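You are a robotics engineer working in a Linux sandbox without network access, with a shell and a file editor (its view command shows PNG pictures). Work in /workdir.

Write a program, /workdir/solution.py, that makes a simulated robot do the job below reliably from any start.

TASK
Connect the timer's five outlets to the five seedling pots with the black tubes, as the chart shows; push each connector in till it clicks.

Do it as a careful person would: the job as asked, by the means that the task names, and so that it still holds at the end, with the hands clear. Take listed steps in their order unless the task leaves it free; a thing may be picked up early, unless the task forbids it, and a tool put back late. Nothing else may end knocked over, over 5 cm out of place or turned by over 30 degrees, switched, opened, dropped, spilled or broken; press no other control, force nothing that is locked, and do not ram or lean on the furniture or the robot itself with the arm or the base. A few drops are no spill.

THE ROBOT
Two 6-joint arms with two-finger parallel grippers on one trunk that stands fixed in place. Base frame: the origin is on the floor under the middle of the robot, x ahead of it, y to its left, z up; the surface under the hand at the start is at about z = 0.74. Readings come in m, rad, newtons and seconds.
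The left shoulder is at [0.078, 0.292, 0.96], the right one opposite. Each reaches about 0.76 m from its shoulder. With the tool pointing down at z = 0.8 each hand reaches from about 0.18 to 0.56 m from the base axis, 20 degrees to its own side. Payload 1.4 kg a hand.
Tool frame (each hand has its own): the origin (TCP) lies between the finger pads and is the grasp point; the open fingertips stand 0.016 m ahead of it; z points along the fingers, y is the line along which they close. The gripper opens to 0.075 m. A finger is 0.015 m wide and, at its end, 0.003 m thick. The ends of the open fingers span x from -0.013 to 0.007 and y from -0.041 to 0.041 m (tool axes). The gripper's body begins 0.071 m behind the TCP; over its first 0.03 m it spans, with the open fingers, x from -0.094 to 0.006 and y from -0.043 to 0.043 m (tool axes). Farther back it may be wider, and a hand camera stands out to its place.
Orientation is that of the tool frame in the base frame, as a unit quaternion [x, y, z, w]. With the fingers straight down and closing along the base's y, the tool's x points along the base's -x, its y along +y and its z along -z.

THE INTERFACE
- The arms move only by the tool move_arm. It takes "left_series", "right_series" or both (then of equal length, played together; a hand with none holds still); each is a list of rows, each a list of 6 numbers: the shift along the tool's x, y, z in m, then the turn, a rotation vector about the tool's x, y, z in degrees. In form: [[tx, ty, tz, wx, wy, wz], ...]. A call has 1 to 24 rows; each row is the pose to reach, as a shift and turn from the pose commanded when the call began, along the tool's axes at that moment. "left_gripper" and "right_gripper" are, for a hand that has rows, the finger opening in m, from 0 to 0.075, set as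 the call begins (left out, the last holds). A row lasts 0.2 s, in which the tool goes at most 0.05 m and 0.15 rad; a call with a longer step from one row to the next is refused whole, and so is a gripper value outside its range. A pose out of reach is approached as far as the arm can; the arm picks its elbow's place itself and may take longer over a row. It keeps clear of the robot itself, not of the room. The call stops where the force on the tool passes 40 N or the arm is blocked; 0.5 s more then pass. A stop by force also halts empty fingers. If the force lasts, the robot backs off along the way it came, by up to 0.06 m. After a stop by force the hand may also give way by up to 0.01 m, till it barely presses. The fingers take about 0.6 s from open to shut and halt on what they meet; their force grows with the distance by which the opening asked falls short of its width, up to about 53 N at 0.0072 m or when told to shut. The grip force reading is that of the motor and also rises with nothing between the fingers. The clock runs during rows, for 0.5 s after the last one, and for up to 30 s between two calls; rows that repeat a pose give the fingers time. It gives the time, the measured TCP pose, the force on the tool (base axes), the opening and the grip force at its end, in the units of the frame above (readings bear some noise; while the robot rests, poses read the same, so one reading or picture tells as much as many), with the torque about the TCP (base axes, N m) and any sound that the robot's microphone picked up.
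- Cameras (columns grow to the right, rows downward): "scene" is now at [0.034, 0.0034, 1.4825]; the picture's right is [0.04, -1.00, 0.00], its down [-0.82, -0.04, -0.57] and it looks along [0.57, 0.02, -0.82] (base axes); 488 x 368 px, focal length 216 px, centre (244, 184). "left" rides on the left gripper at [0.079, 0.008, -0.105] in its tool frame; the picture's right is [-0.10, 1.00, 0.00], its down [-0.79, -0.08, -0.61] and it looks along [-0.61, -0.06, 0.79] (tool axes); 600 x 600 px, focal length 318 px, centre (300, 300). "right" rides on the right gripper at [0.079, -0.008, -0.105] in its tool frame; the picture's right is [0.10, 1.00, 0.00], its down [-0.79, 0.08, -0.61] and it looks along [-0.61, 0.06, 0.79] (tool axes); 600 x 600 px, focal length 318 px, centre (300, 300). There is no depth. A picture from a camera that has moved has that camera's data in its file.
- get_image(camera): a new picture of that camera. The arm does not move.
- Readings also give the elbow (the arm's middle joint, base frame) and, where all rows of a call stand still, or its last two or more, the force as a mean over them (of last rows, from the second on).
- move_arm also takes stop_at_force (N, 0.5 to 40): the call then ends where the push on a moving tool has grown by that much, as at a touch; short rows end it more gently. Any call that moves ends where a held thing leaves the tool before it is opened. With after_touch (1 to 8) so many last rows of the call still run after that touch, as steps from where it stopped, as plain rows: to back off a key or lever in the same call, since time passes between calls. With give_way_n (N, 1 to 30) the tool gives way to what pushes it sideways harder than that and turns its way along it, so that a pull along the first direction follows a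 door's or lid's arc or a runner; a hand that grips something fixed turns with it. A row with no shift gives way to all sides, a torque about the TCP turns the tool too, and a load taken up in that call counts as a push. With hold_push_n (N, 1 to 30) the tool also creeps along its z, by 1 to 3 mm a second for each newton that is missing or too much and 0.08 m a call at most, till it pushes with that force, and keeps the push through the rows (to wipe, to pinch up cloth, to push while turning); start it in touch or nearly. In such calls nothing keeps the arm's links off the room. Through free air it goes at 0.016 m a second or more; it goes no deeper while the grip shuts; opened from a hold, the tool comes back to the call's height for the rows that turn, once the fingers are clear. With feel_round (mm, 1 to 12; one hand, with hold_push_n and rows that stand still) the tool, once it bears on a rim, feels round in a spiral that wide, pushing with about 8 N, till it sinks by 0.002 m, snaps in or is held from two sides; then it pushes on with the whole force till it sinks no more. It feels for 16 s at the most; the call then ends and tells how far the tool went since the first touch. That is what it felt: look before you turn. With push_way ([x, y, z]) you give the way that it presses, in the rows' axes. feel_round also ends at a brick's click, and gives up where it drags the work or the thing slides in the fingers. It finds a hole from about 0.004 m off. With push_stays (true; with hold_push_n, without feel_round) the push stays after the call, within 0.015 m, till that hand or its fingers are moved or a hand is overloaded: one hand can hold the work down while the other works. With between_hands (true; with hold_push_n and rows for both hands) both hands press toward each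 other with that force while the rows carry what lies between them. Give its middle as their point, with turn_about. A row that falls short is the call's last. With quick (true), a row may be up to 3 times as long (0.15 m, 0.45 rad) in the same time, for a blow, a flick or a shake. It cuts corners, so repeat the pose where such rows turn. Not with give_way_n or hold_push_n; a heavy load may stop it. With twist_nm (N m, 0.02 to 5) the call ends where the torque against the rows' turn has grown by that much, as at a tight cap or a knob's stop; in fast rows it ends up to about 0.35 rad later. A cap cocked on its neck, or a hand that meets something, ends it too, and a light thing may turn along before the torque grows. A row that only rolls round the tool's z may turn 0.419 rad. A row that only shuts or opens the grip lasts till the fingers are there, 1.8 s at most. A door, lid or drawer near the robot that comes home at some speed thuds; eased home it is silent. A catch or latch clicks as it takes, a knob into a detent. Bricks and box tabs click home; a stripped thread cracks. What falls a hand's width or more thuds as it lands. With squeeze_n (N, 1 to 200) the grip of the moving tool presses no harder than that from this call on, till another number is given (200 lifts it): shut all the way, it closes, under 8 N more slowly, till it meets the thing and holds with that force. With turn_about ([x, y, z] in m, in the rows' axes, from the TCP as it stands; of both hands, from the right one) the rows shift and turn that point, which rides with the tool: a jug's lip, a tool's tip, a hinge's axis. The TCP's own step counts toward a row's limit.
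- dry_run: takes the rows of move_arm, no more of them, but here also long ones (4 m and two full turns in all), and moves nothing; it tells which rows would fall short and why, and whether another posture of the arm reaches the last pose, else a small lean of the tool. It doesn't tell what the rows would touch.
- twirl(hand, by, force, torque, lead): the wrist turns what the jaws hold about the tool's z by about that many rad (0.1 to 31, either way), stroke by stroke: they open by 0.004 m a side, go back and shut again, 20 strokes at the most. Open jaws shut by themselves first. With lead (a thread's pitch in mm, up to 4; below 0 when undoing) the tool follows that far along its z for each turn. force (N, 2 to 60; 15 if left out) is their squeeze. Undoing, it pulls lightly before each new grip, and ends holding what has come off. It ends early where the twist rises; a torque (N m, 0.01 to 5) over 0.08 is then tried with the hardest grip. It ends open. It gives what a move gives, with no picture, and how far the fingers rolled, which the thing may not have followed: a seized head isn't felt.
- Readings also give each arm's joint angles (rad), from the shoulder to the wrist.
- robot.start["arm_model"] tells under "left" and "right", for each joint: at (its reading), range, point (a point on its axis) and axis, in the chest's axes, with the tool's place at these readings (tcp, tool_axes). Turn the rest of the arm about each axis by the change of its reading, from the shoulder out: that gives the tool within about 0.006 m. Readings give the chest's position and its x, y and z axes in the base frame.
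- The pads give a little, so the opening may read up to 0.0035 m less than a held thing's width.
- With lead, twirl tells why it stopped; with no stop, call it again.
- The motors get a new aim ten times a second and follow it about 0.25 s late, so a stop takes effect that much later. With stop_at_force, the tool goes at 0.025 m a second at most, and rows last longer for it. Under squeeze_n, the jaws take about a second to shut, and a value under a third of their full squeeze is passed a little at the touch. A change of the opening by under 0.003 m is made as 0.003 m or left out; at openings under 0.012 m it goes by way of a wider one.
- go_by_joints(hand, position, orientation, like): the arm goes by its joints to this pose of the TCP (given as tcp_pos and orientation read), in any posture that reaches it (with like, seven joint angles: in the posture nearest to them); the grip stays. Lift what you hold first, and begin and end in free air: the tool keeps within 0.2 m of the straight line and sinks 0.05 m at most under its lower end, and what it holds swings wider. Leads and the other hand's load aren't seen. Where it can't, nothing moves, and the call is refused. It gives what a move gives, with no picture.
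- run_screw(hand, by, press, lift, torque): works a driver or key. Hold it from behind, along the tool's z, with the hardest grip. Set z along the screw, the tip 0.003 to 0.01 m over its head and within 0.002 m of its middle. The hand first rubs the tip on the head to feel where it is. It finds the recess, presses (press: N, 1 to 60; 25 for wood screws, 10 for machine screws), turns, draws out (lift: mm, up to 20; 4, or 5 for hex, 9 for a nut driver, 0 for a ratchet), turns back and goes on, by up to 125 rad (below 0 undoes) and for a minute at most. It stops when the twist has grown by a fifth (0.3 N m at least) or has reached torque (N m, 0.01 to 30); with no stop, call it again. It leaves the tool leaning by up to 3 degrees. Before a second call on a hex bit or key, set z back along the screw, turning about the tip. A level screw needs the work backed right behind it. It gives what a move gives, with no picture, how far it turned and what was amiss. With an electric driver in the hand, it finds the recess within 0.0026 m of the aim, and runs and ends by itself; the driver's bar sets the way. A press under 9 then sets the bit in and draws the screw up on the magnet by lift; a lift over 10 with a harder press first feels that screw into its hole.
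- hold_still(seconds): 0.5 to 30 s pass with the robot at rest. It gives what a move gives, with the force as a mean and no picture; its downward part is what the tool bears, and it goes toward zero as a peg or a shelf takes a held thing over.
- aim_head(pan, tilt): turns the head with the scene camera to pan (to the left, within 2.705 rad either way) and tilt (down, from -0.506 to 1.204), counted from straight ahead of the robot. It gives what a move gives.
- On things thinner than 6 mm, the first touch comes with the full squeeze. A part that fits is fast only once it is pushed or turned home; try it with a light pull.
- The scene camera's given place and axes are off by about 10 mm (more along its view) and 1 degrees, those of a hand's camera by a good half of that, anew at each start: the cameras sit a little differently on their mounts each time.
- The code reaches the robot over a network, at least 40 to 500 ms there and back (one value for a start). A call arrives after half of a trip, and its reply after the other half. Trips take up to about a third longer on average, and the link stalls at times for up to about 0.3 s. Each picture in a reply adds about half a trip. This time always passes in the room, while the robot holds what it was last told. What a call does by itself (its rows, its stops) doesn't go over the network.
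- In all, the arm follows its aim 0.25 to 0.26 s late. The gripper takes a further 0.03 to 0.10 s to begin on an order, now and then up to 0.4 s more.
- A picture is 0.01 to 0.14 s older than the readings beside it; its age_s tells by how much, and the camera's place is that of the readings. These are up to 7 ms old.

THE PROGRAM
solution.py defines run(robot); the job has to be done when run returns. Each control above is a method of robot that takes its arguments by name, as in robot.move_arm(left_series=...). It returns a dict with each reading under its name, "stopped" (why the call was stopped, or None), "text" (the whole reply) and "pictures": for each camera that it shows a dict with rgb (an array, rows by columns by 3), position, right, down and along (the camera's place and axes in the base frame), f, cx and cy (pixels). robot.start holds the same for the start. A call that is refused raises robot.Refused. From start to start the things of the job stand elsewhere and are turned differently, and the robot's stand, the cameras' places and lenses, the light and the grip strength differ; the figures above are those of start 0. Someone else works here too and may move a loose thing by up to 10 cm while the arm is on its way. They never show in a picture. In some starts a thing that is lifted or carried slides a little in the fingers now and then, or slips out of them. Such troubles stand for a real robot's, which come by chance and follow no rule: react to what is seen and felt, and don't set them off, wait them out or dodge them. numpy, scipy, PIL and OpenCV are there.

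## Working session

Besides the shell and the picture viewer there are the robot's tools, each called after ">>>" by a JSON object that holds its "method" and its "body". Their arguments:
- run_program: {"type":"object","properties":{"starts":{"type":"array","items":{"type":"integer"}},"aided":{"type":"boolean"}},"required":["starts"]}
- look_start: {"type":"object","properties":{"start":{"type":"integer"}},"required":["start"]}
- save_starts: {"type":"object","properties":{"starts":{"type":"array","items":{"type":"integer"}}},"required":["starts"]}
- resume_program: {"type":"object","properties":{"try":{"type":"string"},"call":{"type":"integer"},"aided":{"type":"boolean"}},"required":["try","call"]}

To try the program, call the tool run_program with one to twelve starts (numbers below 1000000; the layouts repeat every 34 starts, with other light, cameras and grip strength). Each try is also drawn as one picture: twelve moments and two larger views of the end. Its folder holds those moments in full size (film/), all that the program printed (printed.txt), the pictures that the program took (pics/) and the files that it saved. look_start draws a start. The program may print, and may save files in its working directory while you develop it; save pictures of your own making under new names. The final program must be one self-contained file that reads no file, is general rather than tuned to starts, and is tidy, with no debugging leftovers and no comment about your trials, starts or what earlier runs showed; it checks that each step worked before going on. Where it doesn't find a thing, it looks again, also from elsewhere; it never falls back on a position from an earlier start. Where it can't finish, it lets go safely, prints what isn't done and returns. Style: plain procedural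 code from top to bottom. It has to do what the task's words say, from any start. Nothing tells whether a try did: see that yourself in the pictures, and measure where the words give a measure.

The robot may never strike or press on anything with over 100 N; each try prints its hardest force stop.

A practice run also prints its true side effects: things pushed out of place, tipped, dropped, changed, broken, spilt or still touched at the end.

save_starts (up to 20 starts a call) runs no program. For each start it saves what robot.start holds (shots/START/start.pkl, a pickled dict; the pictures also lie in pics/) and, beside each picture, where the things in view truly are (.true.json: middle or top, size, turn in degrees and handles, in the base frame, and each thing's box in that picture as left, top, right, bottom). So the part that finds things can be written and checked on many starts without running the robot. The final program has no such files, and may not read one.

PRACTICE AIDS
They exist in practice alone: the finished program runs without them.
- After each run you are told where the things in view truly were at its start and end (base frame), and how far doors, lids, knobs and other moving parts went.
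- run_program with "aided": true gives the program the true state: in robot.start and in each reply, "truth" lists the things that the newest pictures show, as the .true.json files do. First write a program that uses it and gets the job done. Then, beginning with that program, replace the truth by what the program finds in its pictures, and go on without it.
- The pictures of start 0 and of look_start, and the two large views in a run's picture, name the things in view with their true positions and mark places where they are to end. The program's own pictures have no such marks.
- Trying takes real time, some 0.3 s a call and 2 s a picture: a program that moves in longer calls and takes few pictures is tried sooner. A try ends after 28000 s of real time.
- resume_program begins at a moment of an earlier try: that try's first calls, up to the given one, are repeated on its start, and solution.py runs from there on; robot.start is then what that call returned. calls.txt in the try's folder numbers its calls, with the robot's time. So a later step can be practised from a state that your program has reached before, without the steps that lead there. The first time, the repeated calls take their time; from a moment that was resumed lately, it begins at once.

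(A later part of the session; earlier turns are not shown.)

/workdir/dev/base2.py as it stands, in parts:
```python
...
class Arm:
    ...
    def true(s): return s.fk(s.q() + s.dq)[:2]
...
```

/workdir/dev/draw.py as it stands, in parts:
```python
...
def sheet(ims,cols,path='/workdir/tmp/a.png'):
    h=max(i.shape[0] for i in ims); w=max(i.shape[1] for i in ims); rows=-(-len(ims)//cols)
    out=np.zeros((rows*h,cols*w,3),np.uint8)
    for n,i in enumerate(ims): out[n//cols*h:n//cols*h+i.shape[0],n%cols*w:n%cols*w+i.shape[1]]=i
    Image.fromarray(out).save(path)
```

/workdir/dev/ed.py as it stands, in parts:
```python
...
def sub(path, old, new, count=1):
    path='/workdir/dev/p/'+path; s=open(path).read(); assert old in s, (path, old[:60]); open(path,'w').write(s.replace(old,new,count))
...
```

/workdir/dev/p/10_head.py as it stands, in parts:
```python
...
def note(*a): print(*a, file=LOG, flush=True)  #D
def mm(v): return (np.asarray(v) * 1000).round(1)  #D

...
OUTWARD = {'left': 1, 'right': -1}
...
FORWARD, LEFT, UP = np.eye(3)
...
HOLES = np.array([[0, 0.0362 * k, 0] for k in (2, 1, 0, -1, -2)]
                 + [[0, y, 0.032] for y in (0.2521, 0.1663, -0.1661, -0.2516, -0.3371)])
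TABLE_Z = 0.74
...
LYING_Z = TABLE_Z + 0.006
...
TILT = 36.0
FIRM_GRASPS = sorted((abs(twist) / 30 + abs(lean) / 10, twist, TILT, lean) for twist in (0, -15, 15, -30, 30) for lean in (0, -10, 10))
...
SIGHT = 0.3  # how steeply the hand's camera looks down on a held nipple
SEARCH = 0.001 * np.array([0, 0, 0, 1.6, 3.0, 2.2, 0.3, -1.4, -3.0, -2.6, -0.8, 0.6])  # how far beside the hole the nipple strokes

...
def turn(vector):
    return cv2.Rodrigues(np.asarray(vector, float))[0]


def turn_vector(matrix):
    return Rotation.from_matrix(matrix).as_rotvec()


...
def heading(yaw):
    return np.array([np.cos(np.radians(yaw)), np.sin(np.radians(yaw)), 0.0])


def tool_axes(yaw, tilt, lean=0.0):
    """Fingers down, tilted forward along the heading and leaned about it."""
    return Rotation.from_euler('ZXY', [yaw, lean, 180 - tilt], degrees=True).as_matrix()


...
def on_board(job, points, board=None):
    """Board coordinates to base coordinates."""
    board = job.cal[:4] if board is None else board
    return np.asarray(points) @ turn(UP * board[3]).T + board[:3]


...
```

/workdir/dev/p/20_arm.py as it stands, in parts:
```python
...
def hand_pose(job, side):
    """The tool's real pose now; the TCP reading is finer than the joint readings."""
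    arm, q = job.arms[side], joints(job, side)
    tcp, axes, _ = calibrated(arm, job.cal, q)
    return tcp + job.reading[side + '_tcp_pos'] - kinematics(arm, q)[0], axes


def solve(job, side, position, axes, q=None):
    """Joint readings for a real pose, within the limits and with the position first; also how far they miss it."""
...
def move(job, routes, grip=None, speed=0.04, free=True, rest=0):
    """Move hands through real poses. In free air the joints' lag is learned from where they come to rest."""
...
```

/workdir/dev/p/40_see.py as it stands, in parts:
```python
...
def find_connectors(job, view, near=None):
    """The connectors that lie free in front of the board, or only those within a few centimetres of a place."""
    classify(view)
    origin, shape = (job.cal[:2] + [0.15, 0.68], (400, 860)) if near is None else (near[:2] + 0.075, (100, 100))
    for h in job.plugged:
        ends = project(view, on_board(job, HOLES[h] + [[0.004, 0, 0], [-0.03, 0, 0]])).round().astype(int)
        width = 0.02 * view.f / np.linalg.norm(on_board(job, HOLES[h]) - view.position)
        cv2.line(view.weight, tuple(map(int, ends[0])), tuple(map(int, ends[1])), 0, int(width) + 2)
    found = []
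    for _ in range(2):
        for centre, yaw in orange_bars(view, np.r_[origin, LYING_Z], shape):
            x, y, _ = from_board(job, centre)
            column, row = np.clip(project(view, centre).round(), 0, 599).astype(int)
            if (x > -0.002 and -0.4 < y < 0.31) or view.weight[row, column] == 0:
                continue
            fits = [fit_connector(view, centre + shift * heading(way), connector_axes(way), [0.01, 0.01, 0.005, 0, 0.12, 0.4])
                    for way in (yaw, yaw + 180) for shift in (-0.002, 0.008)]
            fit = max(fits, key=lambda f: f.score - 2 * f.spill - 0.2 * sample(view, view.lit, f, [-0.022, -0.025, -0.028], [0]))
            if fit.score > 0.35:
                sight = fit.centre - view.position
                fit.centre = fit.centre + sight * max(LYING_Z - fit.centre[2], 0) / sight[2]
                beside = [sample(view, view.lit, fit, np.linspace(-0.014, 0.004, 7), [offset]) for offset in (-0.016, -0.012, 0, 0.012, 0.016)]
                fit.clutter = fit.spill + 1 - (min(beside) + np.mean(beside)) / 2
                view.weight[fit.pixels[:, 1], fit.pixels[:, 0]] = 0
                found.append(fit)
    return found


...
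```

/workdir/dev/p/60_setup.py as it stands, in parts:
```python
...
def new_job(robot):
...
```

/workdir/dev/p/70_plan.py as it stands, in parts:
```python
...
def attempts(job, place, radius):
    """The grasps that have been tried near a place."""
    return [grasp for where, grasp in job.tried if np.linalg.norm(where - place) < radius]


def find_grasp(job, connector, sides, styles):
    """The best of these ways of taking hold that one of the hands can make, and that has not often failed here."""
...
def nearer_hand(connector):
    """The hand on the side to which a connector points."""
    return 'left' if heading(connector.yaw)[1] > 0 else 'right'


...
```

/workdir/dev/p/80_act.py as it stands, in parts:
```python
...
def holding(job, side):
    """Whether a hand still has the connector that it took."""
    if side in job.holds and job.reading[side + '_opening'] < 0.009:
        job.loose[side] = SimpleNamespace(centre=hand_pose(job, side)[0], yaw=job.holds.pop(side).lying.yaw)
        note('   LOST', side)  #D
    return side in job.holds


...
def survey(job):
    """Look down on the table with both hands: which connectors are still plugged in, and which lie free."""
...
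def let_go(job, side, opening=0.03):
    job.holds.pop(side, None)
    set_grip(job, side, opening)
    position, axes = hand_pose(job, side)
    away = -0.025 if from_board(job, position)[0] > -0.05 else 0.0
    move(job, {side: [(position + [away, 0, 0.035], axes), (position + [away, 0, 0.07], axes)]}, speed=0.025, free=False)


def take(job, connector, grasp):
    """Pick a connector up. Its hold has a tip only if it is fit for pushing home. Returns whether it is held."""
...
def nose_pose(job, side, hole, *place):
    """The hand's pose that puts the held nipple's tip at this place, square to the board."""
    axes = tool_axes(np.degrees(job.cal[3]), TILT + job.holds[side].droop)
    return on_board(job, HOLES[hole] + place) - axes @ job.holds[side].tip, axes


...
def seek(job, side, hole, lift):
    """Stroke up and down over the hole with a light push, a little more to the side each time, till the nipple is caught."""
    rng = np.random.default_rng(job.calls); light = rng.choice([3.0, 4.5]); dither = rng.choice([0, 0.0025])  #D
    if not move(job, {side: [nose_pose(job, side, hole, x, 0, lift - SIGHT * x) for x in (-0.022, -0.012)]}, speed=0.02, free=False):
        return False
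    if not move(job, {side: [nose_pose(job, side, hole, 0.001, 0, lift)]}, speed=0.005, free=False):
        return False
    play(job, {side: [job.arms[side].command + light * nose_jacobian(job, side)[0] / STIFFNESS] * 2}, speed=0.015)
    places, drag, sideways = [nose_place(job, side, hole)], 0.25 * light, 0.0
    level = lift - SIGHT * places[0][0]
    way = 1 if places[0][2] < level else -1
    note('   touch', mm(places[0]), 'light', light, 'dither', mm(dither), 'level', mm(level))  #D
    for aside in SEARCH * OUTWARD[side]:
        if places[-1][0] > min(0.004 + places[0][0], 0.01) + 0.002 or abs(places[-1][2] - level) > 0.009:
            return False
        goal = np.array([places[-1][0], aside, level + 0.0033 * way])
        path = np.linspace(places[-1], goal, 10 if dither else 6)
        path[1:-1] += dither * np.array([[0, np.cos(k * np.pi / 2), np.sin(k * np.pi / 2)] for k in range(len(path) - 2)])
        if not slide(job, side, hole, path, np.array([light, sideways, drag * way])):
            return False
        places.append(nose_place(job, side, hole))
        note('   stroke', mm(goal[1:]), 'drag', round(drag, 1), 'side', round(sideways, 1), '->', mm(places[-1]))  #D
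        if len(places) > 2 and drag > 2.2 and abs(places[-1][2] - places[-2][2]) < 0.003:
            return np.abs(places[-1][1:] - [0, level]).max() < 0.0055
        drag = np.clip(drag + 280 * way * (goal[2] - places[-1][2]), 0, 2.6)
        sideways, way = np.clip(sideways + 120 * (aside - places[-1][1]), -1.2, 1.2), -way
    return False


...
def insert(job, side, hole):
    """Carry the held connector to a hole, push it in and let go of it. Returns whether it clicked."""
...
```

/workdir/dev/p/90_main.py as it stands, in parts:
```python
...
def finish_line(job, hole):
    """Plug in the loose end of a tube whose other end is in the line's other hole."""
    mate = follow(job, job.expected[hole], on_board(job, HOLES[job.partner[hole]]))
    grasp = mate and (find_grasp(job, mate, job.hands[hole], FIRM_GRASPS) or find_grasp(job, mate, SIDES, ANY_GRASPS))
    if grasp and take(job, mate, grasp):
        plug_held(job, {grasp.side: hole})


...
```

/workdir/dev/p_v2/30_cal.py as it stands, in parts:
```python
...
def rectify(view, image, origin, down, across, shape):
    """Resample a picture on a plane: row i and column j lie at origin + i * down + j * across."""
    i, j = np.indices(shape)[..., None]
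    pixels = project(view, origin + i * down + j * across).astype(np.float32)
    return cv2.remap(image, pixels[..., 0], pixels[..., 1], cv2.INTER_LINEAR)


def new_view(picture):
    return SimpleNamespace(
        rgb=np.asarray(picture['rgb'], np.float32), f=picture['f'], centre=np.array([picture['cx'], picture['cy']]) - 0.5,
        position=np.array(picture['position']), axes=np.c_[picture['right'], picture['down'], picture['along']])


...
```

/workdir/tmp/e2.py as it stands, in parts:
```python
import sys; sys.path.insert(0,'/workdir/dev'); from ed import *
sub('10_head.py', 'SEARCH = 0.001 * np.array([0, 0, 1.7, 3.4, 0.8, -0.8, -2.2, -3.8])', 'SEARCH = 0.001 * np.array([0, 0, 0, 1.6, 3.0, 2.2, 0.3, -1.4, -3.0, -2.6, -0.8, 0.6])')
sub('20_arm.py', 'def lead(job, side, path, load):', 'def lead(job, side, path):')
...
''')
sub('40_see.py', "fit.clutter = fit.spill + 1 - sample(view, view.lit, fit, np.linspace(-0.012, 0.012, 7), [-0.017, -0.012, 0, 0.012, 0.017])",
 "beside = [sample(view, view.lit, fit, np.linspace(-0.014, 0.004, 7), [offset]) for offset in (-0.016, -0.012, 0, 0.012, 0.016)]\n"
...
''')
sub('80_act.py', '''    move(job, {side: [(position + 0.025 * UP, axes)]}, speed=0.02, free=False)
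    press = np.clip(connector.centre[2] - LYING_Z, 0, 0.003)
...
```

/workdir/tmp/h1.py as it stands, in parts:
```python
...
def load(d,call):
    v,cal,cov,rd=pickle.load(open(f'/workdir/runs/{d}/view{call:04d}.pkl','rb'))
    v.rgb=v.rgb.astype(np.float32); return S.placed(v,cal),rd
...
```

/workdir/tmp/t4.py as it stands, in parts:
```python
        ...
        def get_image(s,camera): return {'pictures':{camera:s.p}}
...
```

View /workdir/tmp/a.png

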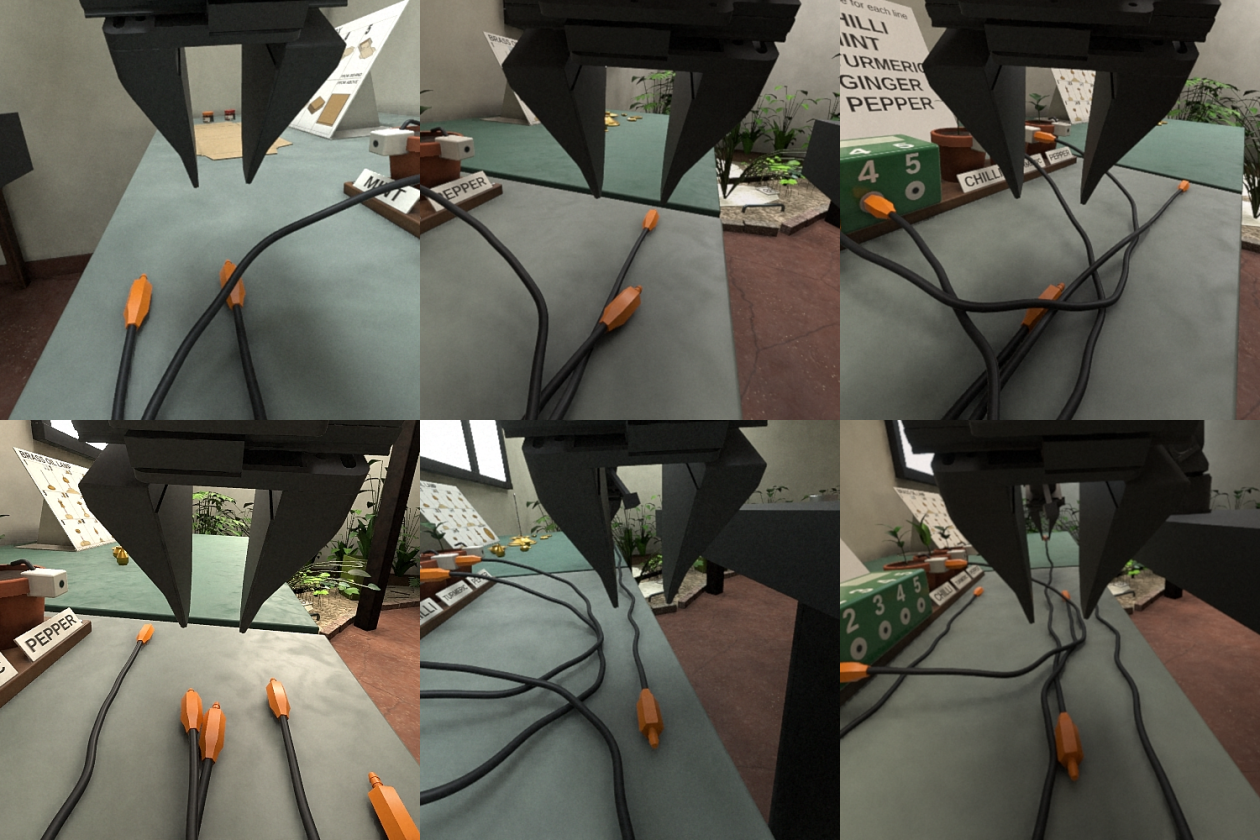

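```bash
cd /workdir; cat > tmp/lay.py <<'E'
import json,glob,numpy as np
def layout(s):
    f=sorted(glob.glob('/workdir/shots/%d/pics/*scene*.true.json'%s))[0]
    t=json.load(open(f)); L=t if isinstance(t,list) else t.get('things',t)
    tubes=[];board=None
    for o in L:
        if o['name']=='drip tube': tubes.append(dict(top=o['top_z'],ends=[],c=o['centre']))
        elif o['name']=='tube connector': tubes[-1]['ends'].append(np.array(o['centre']))
    return tubes,L
if __name__=='__main__':
  for s in range(34):
    T,L=layout(s); cr=[]
    for i in range(len(T)):
        for j in range(i):
            if len(T[i]['ends'])<2 or len(T[j]['ends'])<2: continue
            def x(t,y):
                a,b=t['ends']; return a[0]+(b[0]-a[0])*(y-a[1])/(b[1]-a[1])
            lo=max(min(e[1] for e in T[k]['ends']) for k in (i,j)); hi=min(max(e[1] for e in T[k]['ends']) for k in (i,j))
            d=[x(T[i],y)-x(T[j],y) for y in (lo,hi)]
            if d[0]*d[1]<0 : cr.append('%d/%d(%d,%d)'%(j,i,d[0]*1000,d[1]*1000))
    print(s,len(T),[int(t['top']*1000-740) for t in T],[int(1000*np.linalg.norm(t['ends'][0]-t['ends'][1])) if len(t['ends'])==2 else -1 for t in T],cr)
E
python3 tmp/lay.py
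```

```text
0 5 [6, 6, 7, 6, 6] [508, 508, 506, 506, 508] ['2/3(18,-28)']
1 5 [16, 7, 8, 6, 6] [504, 508, 506, 508, 507] ['0/1(60,-17)', '0/2(-23,29)', '1/2(-78,65)']
2 5 [6, 7, 6, 6, 6] [507, 503, 507, 508, 508] ['1/2(24,-17)']
3 5 [6, 6, 6, 7, 6] [508, 503, 507, 507, 508] ['1/3(43,-7)']
4 5 [6, 6, 7, 6, 6] [508, 506, 504, 507, 507] ['1/2(-20,11)']
5 5 [6, 6, 6, 8, 13] [508, 508, 505, 506, 504] ['2/4(-86,62)', '3/4(-13,88)']
6 5 [6, 6, 7, 6, 6] [508, 507, 502, 507, 507] ['1/2(28,-57)']
7 5 [9, 6, 8, 6, 6] [502, 507, 506, 497, 508] ['0/1(-20,68)']
8 5 [6, 7, 8, 6, 6] [508, 506, 490, 507, 507] ['0/2(117,-14)', '1/2(50,-128)', '1/3(110,-62)']
9 5 [6, 13, 6, 6, 6] [508, 505, 504, 508, 508] ['1/2(-11,44)']
10 5 [6, 6, 6, 6, 6] [508, 507, 508, 507, 508] []
11 5 [6, 6, 6, 6, 6] [507, 508, 507, 508, 507] []
12 5 [6, 13, 15, 12, 6] [507, 497, 506, 507, 503] ['1/2(-77,121)', '1/3(-6,55)', '2/3(73,-65)', '1/4(-39,92)', '3/4(-39,53)']
13 5 [6, 6, 10, 6, 13] [507, 505, 507, 503, 503] ['1/2(70,-65)', '1/4(132,-19)', '3/4(78,-25)']
14 5 [6, 6, 6, 6, 6] [508, 507, 508, 508, 508] []
15 5 [6, 6, 8, 6, 6] [508, 507, 507, 507, 508] ['1/2(-48,22)']
16 5 [6, 6, 6, 7, 6] [507, 508, 505, 508, 508] ['2/3(52,-52)']
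17 5 [6, 6, 6, 9, 6] [507, 507, 507, 492, 507] ['2/3(15,-35)', '3/4(-30,34)']
18 5 [6, 6, 6, 7, 6] [508, 508, 508, 502, 508] ['3/4(25,-21)']
19 5 [11, 14, 6, 9, 11] [497, 417, 508, 507, 506] ['3/4(-17,28)']
20 5 [8, 6, 6, 6, 6] [507, 506, 507, 508, 508] ['0/1(-53,45)', '0/2(-69,90)']
21 5 [6, 9, 12, 6, 6] [508, 505, 508, 507, 508] ['1/2(-23,19)']
22 5 [6, 8, 6, 6, 6] [508, 507, 506, 503, 508] ['1/2(30,-63)', '1/3(73,-50)']
23 5 [6, 9, 6, 6, 6] [506, 465, 509, 508, 508] ['1/2(26,-34)']
24 5 [8, 6, 8, 7, 6] [504, 506, 505, 503, 508] ['0/2(-70,85)', '1/2(-68,32)', '3/4(27,-29)']
25 5 [6, 6, 6, 6, 6] [507, 508, 508, 507, 507] []
26 5 [8, 8, 6, 6, 6] [507, 505, 508, 508, 507] []
27 5 [6, 7, 6, 7, 6] [507, 507, 506, 507, 508] ['1/2(-20,50)', '3/4(17,-27)']
28 5 [6, 14, 16, 6, 6] [508, 508, 506, 506, 508] ['1/2(21,-33)']
29 5 [6, 6, 7, 11, 6] [508, 506, 506, 505, 508] ['1/2(39,-56)', '3/4(16,-20)']
30 5 [6, 7, 9, 6, 13] [507, 500, 505, 508, 504] ['0/1(-69,68)']
31 5 [6, 6, 11, 9, 6] [507, 507, 505, 507, 508] []
32 5 [6, 6, 6, 6, 6] [508, 508, 508, 508, 507] []
33 5 [6, 83, 6, 8, 6] [508, 429, 507, 506, 508] []
```

```bash
cd /workdir; python3 - <<'E'
import sys; sys.path.insert(0,'tmp')
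from lay import *
T,L=layout(0)
import collections
print(collections.Counter(o['name'] for o in L))
for s in (0,1,2,5,9,14,20,27):
    T,L=layout(s)
    tm=[o for o in L if 'timer' in o['name']][0]
    c=np.array(tm['centre']); 
    out=[]
    for o in L:
        if any(k in o['name'] for k in ('tube','timer','pot','seedling','label')): continue
        p=np.array(o.get('centre',o.get('top',[0,0,0])))-[c[0]-0.03,c[1],0.74]
        if p[0]<0.06: out.append('%s(%d,%d,%d)'%(o['name'].split()[-1][:5],*(p*1000)))
    print(s,tm['name'],c,' '.join(out)[:420])
E
```

```text
Counter({'tube connector': 10, 'drip tube': 5})Traceback (most recent call last):
  File "<stdin>", line 8, in <module>
IndexError: list index out of range
```

```bash
cd /workdir; python3 - <<'E'
import sys; sys.path.insert(0,'dev'); sys.path.insert(0,'tmp')
from draw import *
from lay import layout
ims=[]
for s in (0,1,2,5,9,14,20,27):
    st=pickle.load(open('shots/%d/start.pkl'%s,'rb'))
    v=S.new_view(st['pictures']['scene'])
    T,L=layout(s); c=np.array([o for o in L if 'timer' in o['name']][0]['centre'])
    o=np.array([c[0]-0.03+0.2,c[1]+0.95,0.74]); step=0.003
    im=np.clip(S.rectify(v,v.rgb,o,-S.FORWARD*step,-S.LEFT*step,(190,633))*1.3,0,255).astype(np.uint8)
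    for y in np.arange(-0.9,0.91,0.1):
        j=int((0.95-y)/step); cv2.line(im,(j,180 if abs(y)>0.01 and abs(abs(y)-0.5)>0.01 else 165),(j,190),(255,255,0),1)
    ims.append(im)
sheet(ims,2)
E
```

```text
Traceback (most recent call last):
  File "<stdin>", line 8, in <module>
IndexError: list index out of range
```

View /workdir/tmp/a.png

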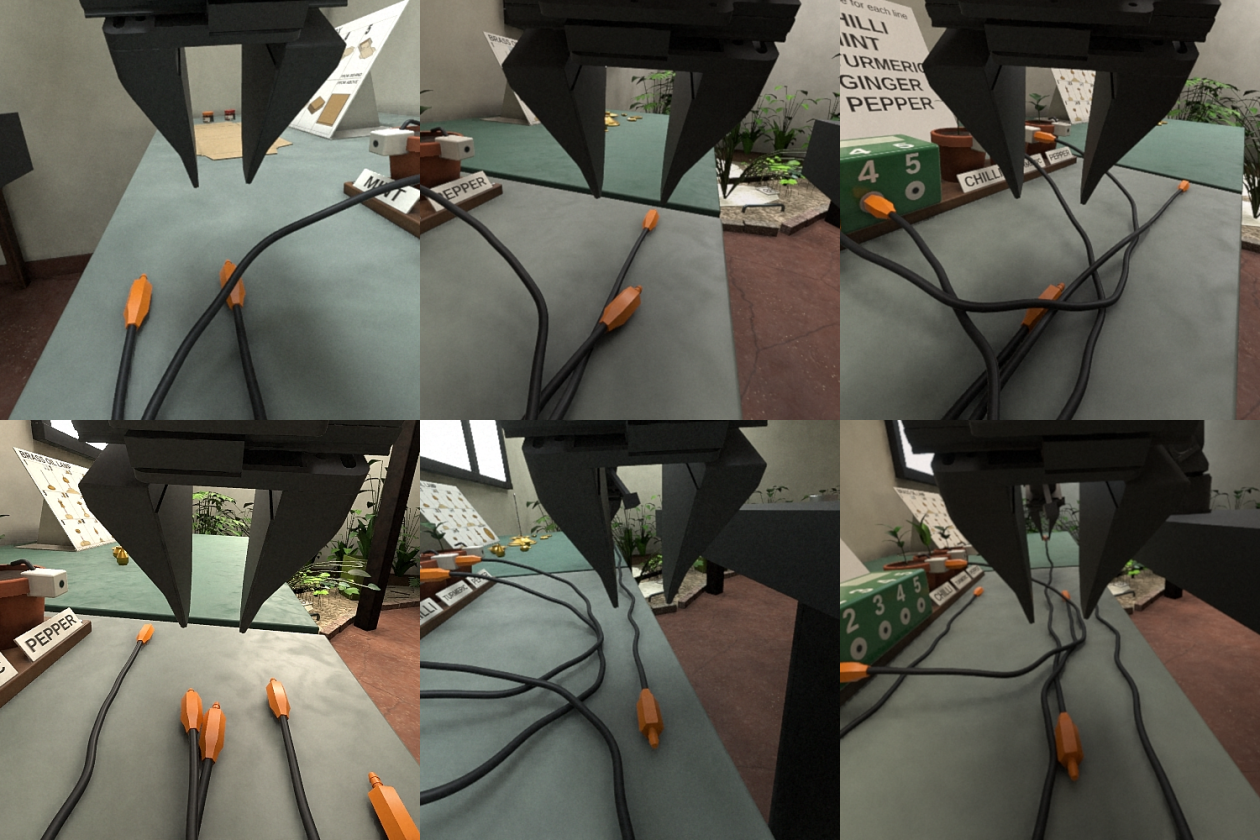

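```bash
cd /workdir; ls runs/020_start0/pics | head -8; cat runs/020_start0/pics/*scene*.json | head -30 | tr -d '\n' | cut -c1-400; echo; python3 - <<'E'
import sys,glob,json,re; sys.path.insert(0,'dev'); sys.path.insert(0,'tmp')
from draw import *
ims=[];seen=set()
for d in sorted(glob.glob('runs/01[6-9]_*')+glob.glob('runs/020_*'))[::-1]:
    s=d.split('start')[1]
    if s in seen: continue
    fs=sorted(glob.glob(d+'/pics/*scene*.png')); vs=sorted(glob.glob(d+'/view*.pkl'))
    if not fs or len(vs)<10: continue
    seen.add(s)
    j=json.load(open(fs[-1][:-4]+'.json')); j['rgb']=np.array(Image.open(fs[-1]).convert('RGB'))
    v=S.new_view(j); c=pickle.load(open(vs[10],'rb'))[1][:3]
    o=np.array([c[0]+0.15,c[1]+0.95,0.74]); step=0.003
    im=np.clip(S.rectify(v,v.rgb,o,-S.FORWARD*step,-S.LEFT*step,(165,633))*1.3,0,255).astype(np.uint8)
    for y in np.arange(-0.9,0.91,0.1):
        k=int((0.95-y)/step); cv2.line(im,(k,157 if abs(y)>0.01 and abs(abs(y)-0.5)>0.01 else 145),(k,165),(255,255,0),1)
    cv2.putText(im,s,(300,160),0,0.6,(255,255,255),1)
    ims.append(im)
sheet(ims[:12],2)
E
```

```text
000_left.json
000_left.png
000_right.json
000_right.png
000_scene.json
000_scene.png
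003_scene.json
003_scene.png
{"position": [0.034, 0.0034, 1.4825], "right": [0.0431, -0.9991, 0.0], "down": [-0.8237, -0.0355, -0.5658], "along": [0.5653, 0.0244, -0.8245], "f": 216.1, "cx": 244.0, "cy": 184.0, "age_s": 0.095}{"position": [0.0354, 0.0001, 1.484], "right": [0.0007, -1.0, 0.0], "down": [-0.8136, -0.0006, -0.5815], "along": [0.5815, 0.0004, -0.8136], "f": 216.1, "cx": 244.0, "cy": 184.0, "age_s": 0.117}
```

View /workdir/tmp/a.png

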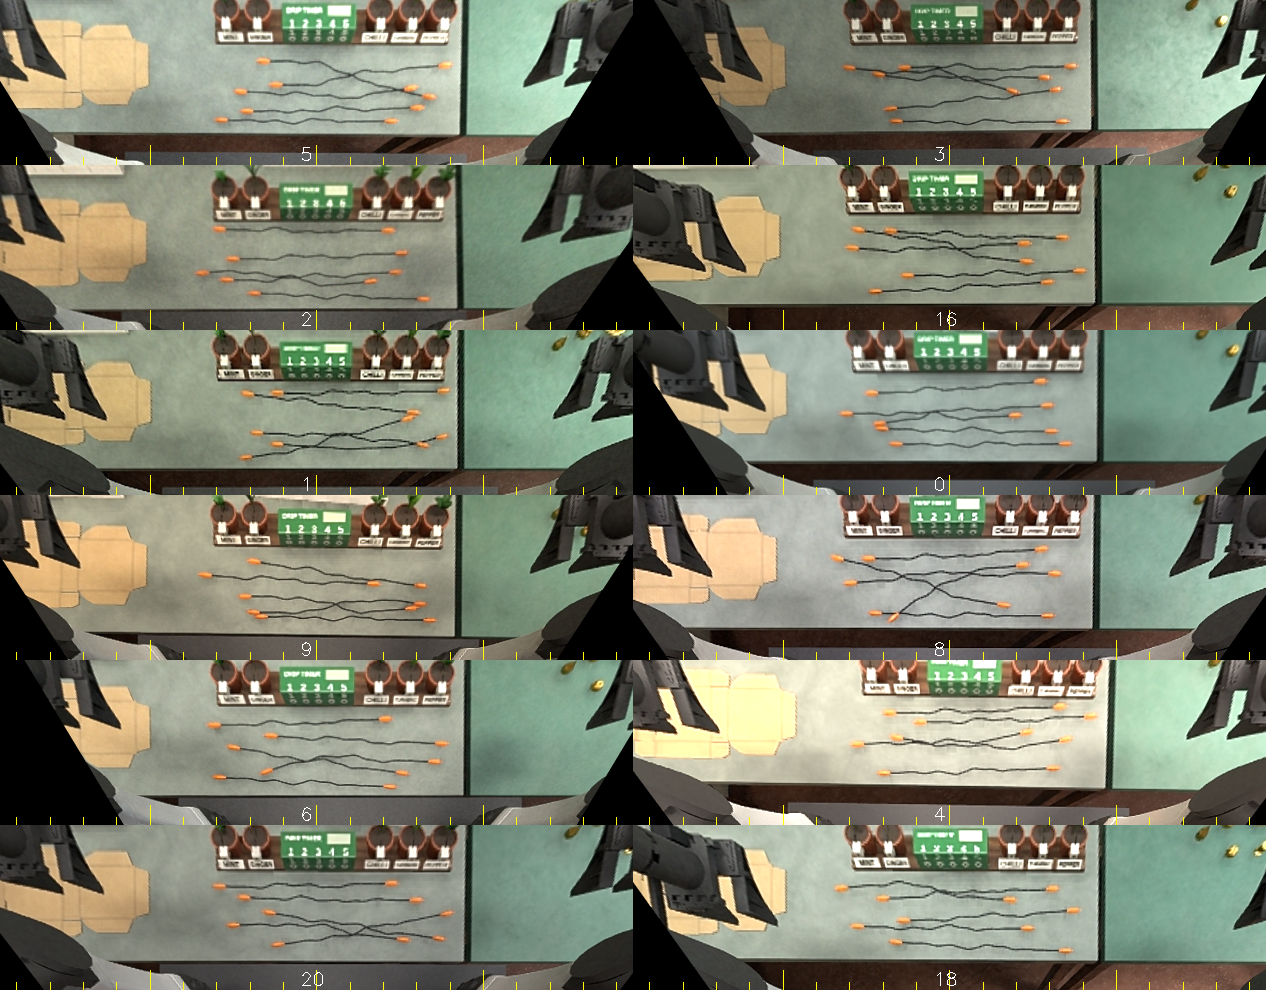

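```bash
cd /workdir; grep -l "LOST\|left the tool" runs/*/log.txt; grep -c " grip 0.01" runs/01[6-9]*/log.txt runs/020*/log.txt | awk -F: '{s+=$2} END{print s, NR}'; for f in $(grep -l "left the tool" runs/*/log.txt); do echo $f; grep -B6 -A2 "left the tool" $f | grep -v -E "holes|absorbed" | cut -c1-170; done | head -40; grep -h "held ahead" runs/020*/log.txt | awk '{print $3,$5,$7,$9}' | awk '{a=($2<0?-$2:$2); if(a>=1.9||$3<=-4.1||$3>=4.5||$4<=0.45) print}' | tr '\n' ';'; grep -h "held ahead" runs/020*/log.txt | wc -l
```

```text
runs/018_start1/log.txt
runs/019_start16/log.txt
runs/020_start5/log.txt
275 28
runs/018_start1/log.txt
   hover ('(-89 -292 -0 y-97 c0.07)', array([ 2.9,  0.4, -1.6]), np.float64(0.41))
    down 0.016 [ 1.7 -0.7 14.3]
    down 0.009 [ 1.5 -1.1 10.6]
    down 0.003 [ 0.8 -0.2  9.8]
    down -0.002 [3.5 2.  5.6]
   call 36 t 59.3 ['stopped in row 3 (right hand): the held thing left the tool; the commanded pose is now the measured one']
   grip 0.0 at [ 6.3  2.2 12.3]
   moved left call 39 t 67.1 err [-0.8  0.5  0.8] surprise [ -4. -24. -13.   6. -20.  -6.] [ 1  0  0 -1  0  1]
runs/019_start16/log.txt
   moved left call 43 t 78.2 err [ 0.2 -2.8  4.4] surprise [  6. -15.   9.  -4.   4.   8.] [ 1  1  1 -1  1  1]
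   hover ('(-50 109 -0 y82 c0.27)', array([ 1.7, -0.9, -1.1]), np.float64(0.61)) call 44
   grip 0.0126 at [ 0.2 -1.   0.5]
   held ahead -0.2 aside -1.0 above -0.0 score 0.58 call 52
   call 53 t 91.5 ['stopped in row 4 (left hand): the held thing left the tool; the commanded pose is now the measured one']
   JOINED gap 548.6 [5.7, -3.2, -0.6] [2.3, 1.2, -0.7]
   LOST left
0.1 0.0 -4.4 0.68;-0.0 4.0 -1.4 0.49;-0.6 1.2 5.6 0.64;-0.3 -3.0 3.4 0.6;-0.8 0.8 7.4 0.66;0.1 3.2 2.2 0.61;-1.4 4.0 -0.8 0.61;-2.5 -0.8 4.8 0.61;0.2 1.6 9.2 0.56;-0.1 2.2 -3.6 0.65;1.3 -2.2 -0.6 0.71;1.2 1.2 -4.4 0.71;0.3 -2.0 -2.6 0.74;0.8 -2.8 -1.6 0.72;150
```

```bash
cd /workdir; cat > tmp/ins.py <<'E'
import sys,re,glob,collections
rows=[]
for d in sorted(sum([glob.glob('runs/%s_*'%r) for r in sys.argv[1:]],[])):
    cur=None
    for l in open(d+'/log.txt'):
        if l.startswith('INSERT'): w=l.split(); ins=(d[5:],w[1],int(w[2])); k=0
        elif l.startswith('   touch'):
            m=re.search(r'light ([\d.]+) dither ([\d.]+)',l); k+=1
            cur=dict(ins=ins,k=k,light=m and m[1],dither=m and m[2],n=0,push=[],snap=False,last=None); rows.append(cur)
        elif l.startswith('   stroke'):
            cur['n']+=1; cur['last']=[float(x) for x in re.findall(r'-?[\d.]+',l.split('->')[1])]
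        elif l.startswith('   push'):
            cur['push'].append(l.split()[1]); cur['snap']|='snap' in l
g=collections.defaultdict(list)
for r in rows: g[r['light'],r['dither']].append(r)
for k,v in sorted(g.items()): print(k,len(v),'snap',sum(r['snap'] for r in v),'strokes',sorted(r['n'] for r in v if r['snap']),'fails',[(r['n'],len(r['push'])) for r in v if not r['snap']])
for side in ('left','right'):
    print(side,[(r['ins'][2],r['last'][1]) for r in rows if r['snap'] and r['ins'][1]==side])
print([(r['ins'],r['k'],r['n'],r['push']) for r in rows if not r['snap']])
E
python3 tmp/ins.py 020
```

```text
('3.0', '0.0') 10 snap 9 strokes [3, 3, 4, 4, 5, 6, 6, 6, 8] fails [(12, 0)]
('3.0', '2.5') 20 snap 16 strokes [2, 2, 2, 3, 3, 3, 3, 3, 3, 3, 4, 4, 4, 4, 5, 6] fails [(4, 0), (11, 3), (0, 0), (0, 0)]
('4.5', '0.0') 17 snap 11 strokes [2, 2, 2, 2, 3, 3, 3, 4, 4, 4, 7] fails [(2, 1), (2, 1), (2, 1), (3, 1), (2, 1), (2, 0)]
('4.5', '2.5') 14 snap 10 strokes [2, 2, 2, 2, 2, 3, 4, 5, 5, 6] fails [(2, 0), (12, 0), (0, 0), (12, 0)]
left [(0, 1.2), (6, 0.9), (2, 1.7), (0, 0.8), (6, 0.5), (2, -1.0), (5, 0.1), (0, 0.9), (6, 1.0), (2, 1.9), (0, -1.0), (6, 0.8), (2, 1.2), (5, 0.0), (0, 0.1), (6, 0.9), (2, 0.5), (5, 1.1), (4, 1.9), (0, 0.4), (6, 0.5), (0, 1.0), (2, 1.9)]
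right [(7, -1.1), (3, -0.3), (8, -1.0), (7, -0.5), (3, -0.6), (8, -0.1), (1, -1.1), (7, -0.9), (3, -1.2), (8, 0.2), (7, -0.8), (3, -1.4), (8, 0.5), (1, -1.0), (7, -0.9), (3, -1.0), (8, -0.9), (1, -0.8), (9, -0.7), (7, -0.0), (3, -0.1), (7, -0.1), (8, 0.5)]
[(('020_start1', 'right', 7), 1, 2, ['16']), (('020_start1', 'left', 2), 1, 2, []), (('020_start1', 'right', 1), 1, 2, ['16']), (('020_start1', 'right', 1), 2, 2, ['16']), (('020_start1', 'right', 1), 1, 4, []), (('020_start16', 'right', 7), 1, 12, []), (('020_start16', 'right', 7), 2, 12, []), (('020_start16', 'right', 3), 1, 11, ['16', '19', '24']), (('020_start16', 'right', 3), 2, 0, []), (('020_start16', 'right', 3), 3, 0, []), (('020_start16', 'right', 3), 4, 0, []), (('020_start3', 'right', 3), 1, 3, ['16']), (('020_start3', 'left', 6), 1, 2, ['16']), (('020_start3', 'left', 2), 1, 2, []), (('020_start3', 'left', 2), 2, 12, [])]
```

```bash
cd /workdir; cp -r dev/p dev/p_v3; cat dev/build.py dev/ed.py; python3 - <<'E'
import sys; sys.path.insert(0,'dev')
from draw import *
st=pickle.load(open('shots/0/start.pkl','rb'))
job=S.new_job(NS(start=st)); a=job.arms['left']
print(a.limits, a.points, a.tcp)
for z in (1.25,1.32):
  for tilt in (70,90,105,120):
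    row=[]
    for r in np.arange(0.2,0.75,0.05):
        p=np.array([0.078+r,0.292,z]); q,e=S.solve(job,'left',p,S.tool_axes(0,tilt))
        row.append('%.2f:%s'%(r,'%.1f/%.1f/%.1f'%tuple(q[1:4]) if e<0.002 else '-'))
    print(z,tilt,' '.join(row))
E
```

```text
import sys,glob,re
def source(final=False,extra=None):
    parts=sorted(glob.glob('/workdir/dev/p/[0-9]*.py'))
    s=''.join(open(p).read() for p in parts)
    if final: s=''.join(l for l in s.splitlines(True) if not l.rstrip().endswith('#D'))
    if extra: s+='\n\n'+open(extra).read()
    return s
def load():
    import types
    m=types.ModuleType('sol'); exec(compile(source(),'sol','exec'),m.__dict__); return m
if __name__=='__main__':
    a=sys.argv[1:]
    s=source('final' in a,next((x for x in a if x.endswith('.py')),None)); compile(s,'solution.py','exec')
    open('/workdir/solution.py','w').write(s); print(len(s.splitlines()),'lines')
import re
def sub(path, old, new, count=1):
    path='/workdir/dev/p/'+path; s=open(path).read(); assert old in s, (path, old[:60]); open(path,'w').write(s.replace(old,new,count))
def cut(path, name, new):
    path='/workdir/dev/p/'+path; s=open(path).read(); m=re.search(r'^def %s\(.*?(?=^\S)'%name, s+'#', re.S|re.M); assert m,name
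    open(path,'w').write(s[:m.start()]+(new.strip('\n')+'\n\n\n' if new else '')+s[m.end():])
[[-2.5831 -1.5359  0.0349 -1.5359  0.0349 -2.0595]
 [ 3.0194  2.0595  3.0543  1.5359  3.1067  2.0595]] [[ 0.06    0.3    -0.0409]
 [ 0.0784  0.2922  0.    ]
 [ 0.0879  0.2882  0.2638]
 [ 0.3167  0.1919  0.3083]
 [ 0.354   0.1762  0.2348]
 [ 0.3182  0.1916  0.199 ]] [0.2763 0.192  0.0673]
1.25 70 0.20:-0.7/1.5/1.1 0.25:-0.5/1.5/0.9 0.30:-0.4/1.5/0.8 0.35:-0.2/1.4/0.8 0.40:-0.1/1.2/0.7 0.45:0.1/1.0/0.8 0.50:0.4/0.7/0.8 0.55:- 0.60:- 0.65:- 0.70:-
1.25 90 0.20:-1.0/2.0/0.6 0.25:-0.8/2.0/0.4 0.30:-0.7/1.9/0.3 0.35:-0.5/1.9/0.2 0.40:-0.3/1.8/0.1 0.45:-0.1/1.6/0.1 0.50:0.1/1.5/0.0 0.55:0.3/1.2/0.1 0.60:0.5/0.9/0.2 0.65:- 0.70:-
1.25 105 0.20:-1.1/2.3/0.2 0.25:-1.0/2.3/-0.0 0.30:-0.8/2.3/-0.2 0.35:-0.6/2.2/-0.3 0.40:-0.4/2.1/-0.4 0.45:-0.2/1.9/-0.5 0.50:0.0/1.8/-0.5 0.55:0.2/1.6/-0.5 0.60:0.4/1.3/-0.4 0.65:0.6/0.9/-0.3 0.70:-
1.25 120 0.20:-1.3/2.5/-0.3 0.25:-1.0/2.6/-0.5 0.30:-0.8/2.5/-0.7 0.35:-0.5/2.4/-0.8 0.40:-0.3/2.3/-0.9 0.45:-0.1/2.1/-1.0 0.50:0.1/1.9/-1.0 0.55:0.3/1.7/-0.9 0.60:0.5/1.5/-0.9 0.65:0.7/1.1/-0.8 0.70:1.0/0.5/-0.5
1.32 70 0.20:-0.4/1.0/1.3 0.25:-0.3/0.9/1.2 0.30:-0.1/0.9/1.2 0.35:0.1/0.7/1.2 0.40:0.3/0.5/1.2 0.45:- 0.50:- 0.55:- 0.60:- 0.65:- 0.70:-
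1.32 90 0.20:-0.8/1.6/0.7 0.25:-0.6/1.6/0.6 0.30:-0.5/1.6/0.5 0.35:-0.3/1.5/0.4 0.40:-0.2/1.4/0.4 0.45:-0.0/1.2/0.3 0.50:0.2/1.0/0.4 0.55:0.5/0.6/0.5 0.60:- 0.65:- 0.70:-
1.32 105 0.20:-0.9/1.9/0.3 0.25:-0.8/1.9/0.2 0.30:-0.7/1.9/0.0 0.35:-0.5/1.9/-0.1 0.40:-0.3/1.8/-0.1 0.45:-0.1/1.6/-0.2 0.50:0.1/1.4/-0.2 0.55:0.3/1.2/-0.2 0.60:0.5/0.9/-0.1 0.65:- 0.70:-
1.32 120 0.20:-1.1/2.2/-0.1 0.25:-0.9/2.2/-0.3 0.30:-0.7/2.2/-0.5 0.35:-0.5/2.1/-0.6 0.40:-0.3/2.0/-0.7 0.45:-0.1/1.9/-0.7 0.50:0.1/1.7/-0.7 0.55:0.3/1.5/-0.7 0.60:0.5/1.2/-0.6 0.65:0.8/0.7/-0.4 0.70:-
```

```bash
cd /workdir; cat > dev/x_hang.py <<'E'
def probe(job, label):
    t = job.robot.get_image(camera='scene').get('truth') or []
    job.calls += 1
    cs = [np.array(o['centre']) for o in t if o['name'] == 'tube connector']
    yaws = [o.get('yaw') for o in t if o['name'] == 'tube connector']
    old = getattr(job, 'old', [])
    note('PROBE', label, [(tuple((1000 * (c - [*job.cal[:2], 0.74])).round().astype(int).tolist()), y) for c, y in zip(cs, yaws) if all(np.linalg.norm(c - o) > 0.004 for o in old)])
    job.old = cs + [o for o in old]

HANG = 0.515

def raised(job, side, place):
    arm = job.arms[side]
    way = (place - arm.chest - arm.points[1])[:2]
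    yaw = np.degrees(np.arctan2(way[1], way[0]))
    return np.r_[place[:2], TABLE_Z + HANG] + 0.03 * heading(yaw), tool_axes(yaw, 105)

def draw_out(job, side):
    here, axes = hand_pose(job, side)
    out = OUTWARD[side]
    x = np.clip(here[0], 0.25, job.cal[0] - 0.07)
    y = job.cal[1] + out * max(0.55, out * (here[1] - job.cal[1]))
    move(job, {side: [(np.r_[x, here[1] + 0.05 * out, 0.80], axes), (np.r_[x, y, 0.81], tool_axes(90 * out, TILT))]}, speed=0.03, free=False)
    probe(job, 'out')
    move(job, {side: [raised(job, side, np.r_[x, y + 0.03 * out, 0])]}, speed=0.03, free=False)
    probe(job, 'hang')

def pay_out(job, side, spot, hole):
    way = np.sign(spot[1] - on_board(job, HOLES[hole])[1])
    top, top_axes = raised(job, side, spot + 0.03 * way * LEFT)
    goal, goal_axes = nose_pose(job, side, hole, -0.04, -0.032 * OUTWARD[side], 0.85 - job.cal[2] - HOLES[hole, 2])
    move(job, {side: [(top, top_axes)]}, speed=0.03, free=False)
    probe(job, 'top')
    route, swing = [], turn_vector(goal_axes @ top_axes.T)
    for k in np.linspace(0, 1, 7)[1:]:
        chord = top + k * (goal - top) - spot
        length = (1 - k) * np.linalg.norm(top - spot) + k * np.linalg.norm(goal - spot)
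        route.append((spot + chord * length / np.linalg.norm(chord), turn(k * swing) @ top_axes))
    move(job, {side: route[:3]}, speed=0.03, free=False)
    probe(job, 'half')
    move(job, {side: route[3:]}, speed=0.03, free=False)
    probe(job, 'down')

def connect_all(job):
    survey(job); probe(job, 'start')
    for outlet in (3, 1, 0, 2, 4):
        socket = job.partner[outlet]
        side = 'left' if HOLES[socket, 1] > 0 else 'right'
        if side not in job.hands[outlet]: continue
        for _ in range(3):
            options = sorted([c for c in job.free if nearer_hand(c) == side and c.clutter < 0.3 and not attempts(job, c.centre, 0.01)], key=lambda c: OUTWARD[side] * c.centre[1])
            c, g = next(((c, g) for c in options for g in [find_grasp(job, c, [side], FIRM_GRASPS)] if g), (None, None))
            if c is None: break
            if take(job, c, g):
                if job.holds[side].tip is not None: break
                move(job, {side: [job.holds[side].pose]}, speed=0.02, free=False); let_go(job, side)
        if not holding(job, side): continue
        draw_out(job, side)
        spot = on_board(job, HOLES[outlet] + [-0.12, OUTWARD[side] * (0.38 if outlet == 2 else 0.43), 0]); spot[2] = LYING_Z
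        note('SPOT', mm(spot - job.cal[:3]))
        pay_out(job, side, spot, outlet)
        ok = insert(job, side, outlet)
        if not ok: let_go(job, side)
        probe(job, 'in')
        survey(job)
        if ok:
            job.expected[socket] = SimpleNamespace(centre=spot, yaw=90.0 * OUTWARD[side])
            for _ in range(3):
                if socket not in job.plugged:
                    finish_line(job, socket); survey(job)
            probe(job, 'done')
E
python3 - <<'E'
import sys; sys.path.insert(0,'/workdir/dev')
from ed import *
sub('80_act.py',"    rng = np.random.default_rng(job.calls); light = rng.choice([3.0, 4.5]); dither = rng.choice([0, 0.0025])  #D\n","    light, dither = 3.0, 0.0025\n")
sub('10_head.py',"[0, 0, 0, 1.6, 3.0, 2.2, 0.3, -1.4, -3.0, -2.6, -0.8, 0.6]","[0.7, 0.7, 0.7, 2.3, 3.4, 2.0, 0.0, -1.4, -2.8, -2.0, -0.3, 1.2]")
sub('40_see.py',"(job.cal[:2] + [0.15, 0.68], (400, 860))","(job.cal[:2] + [0.15, 0.62], (400, 860))")
E
python3 dev/build.py dev/x_hang.py
```

```text
1208 lines
```

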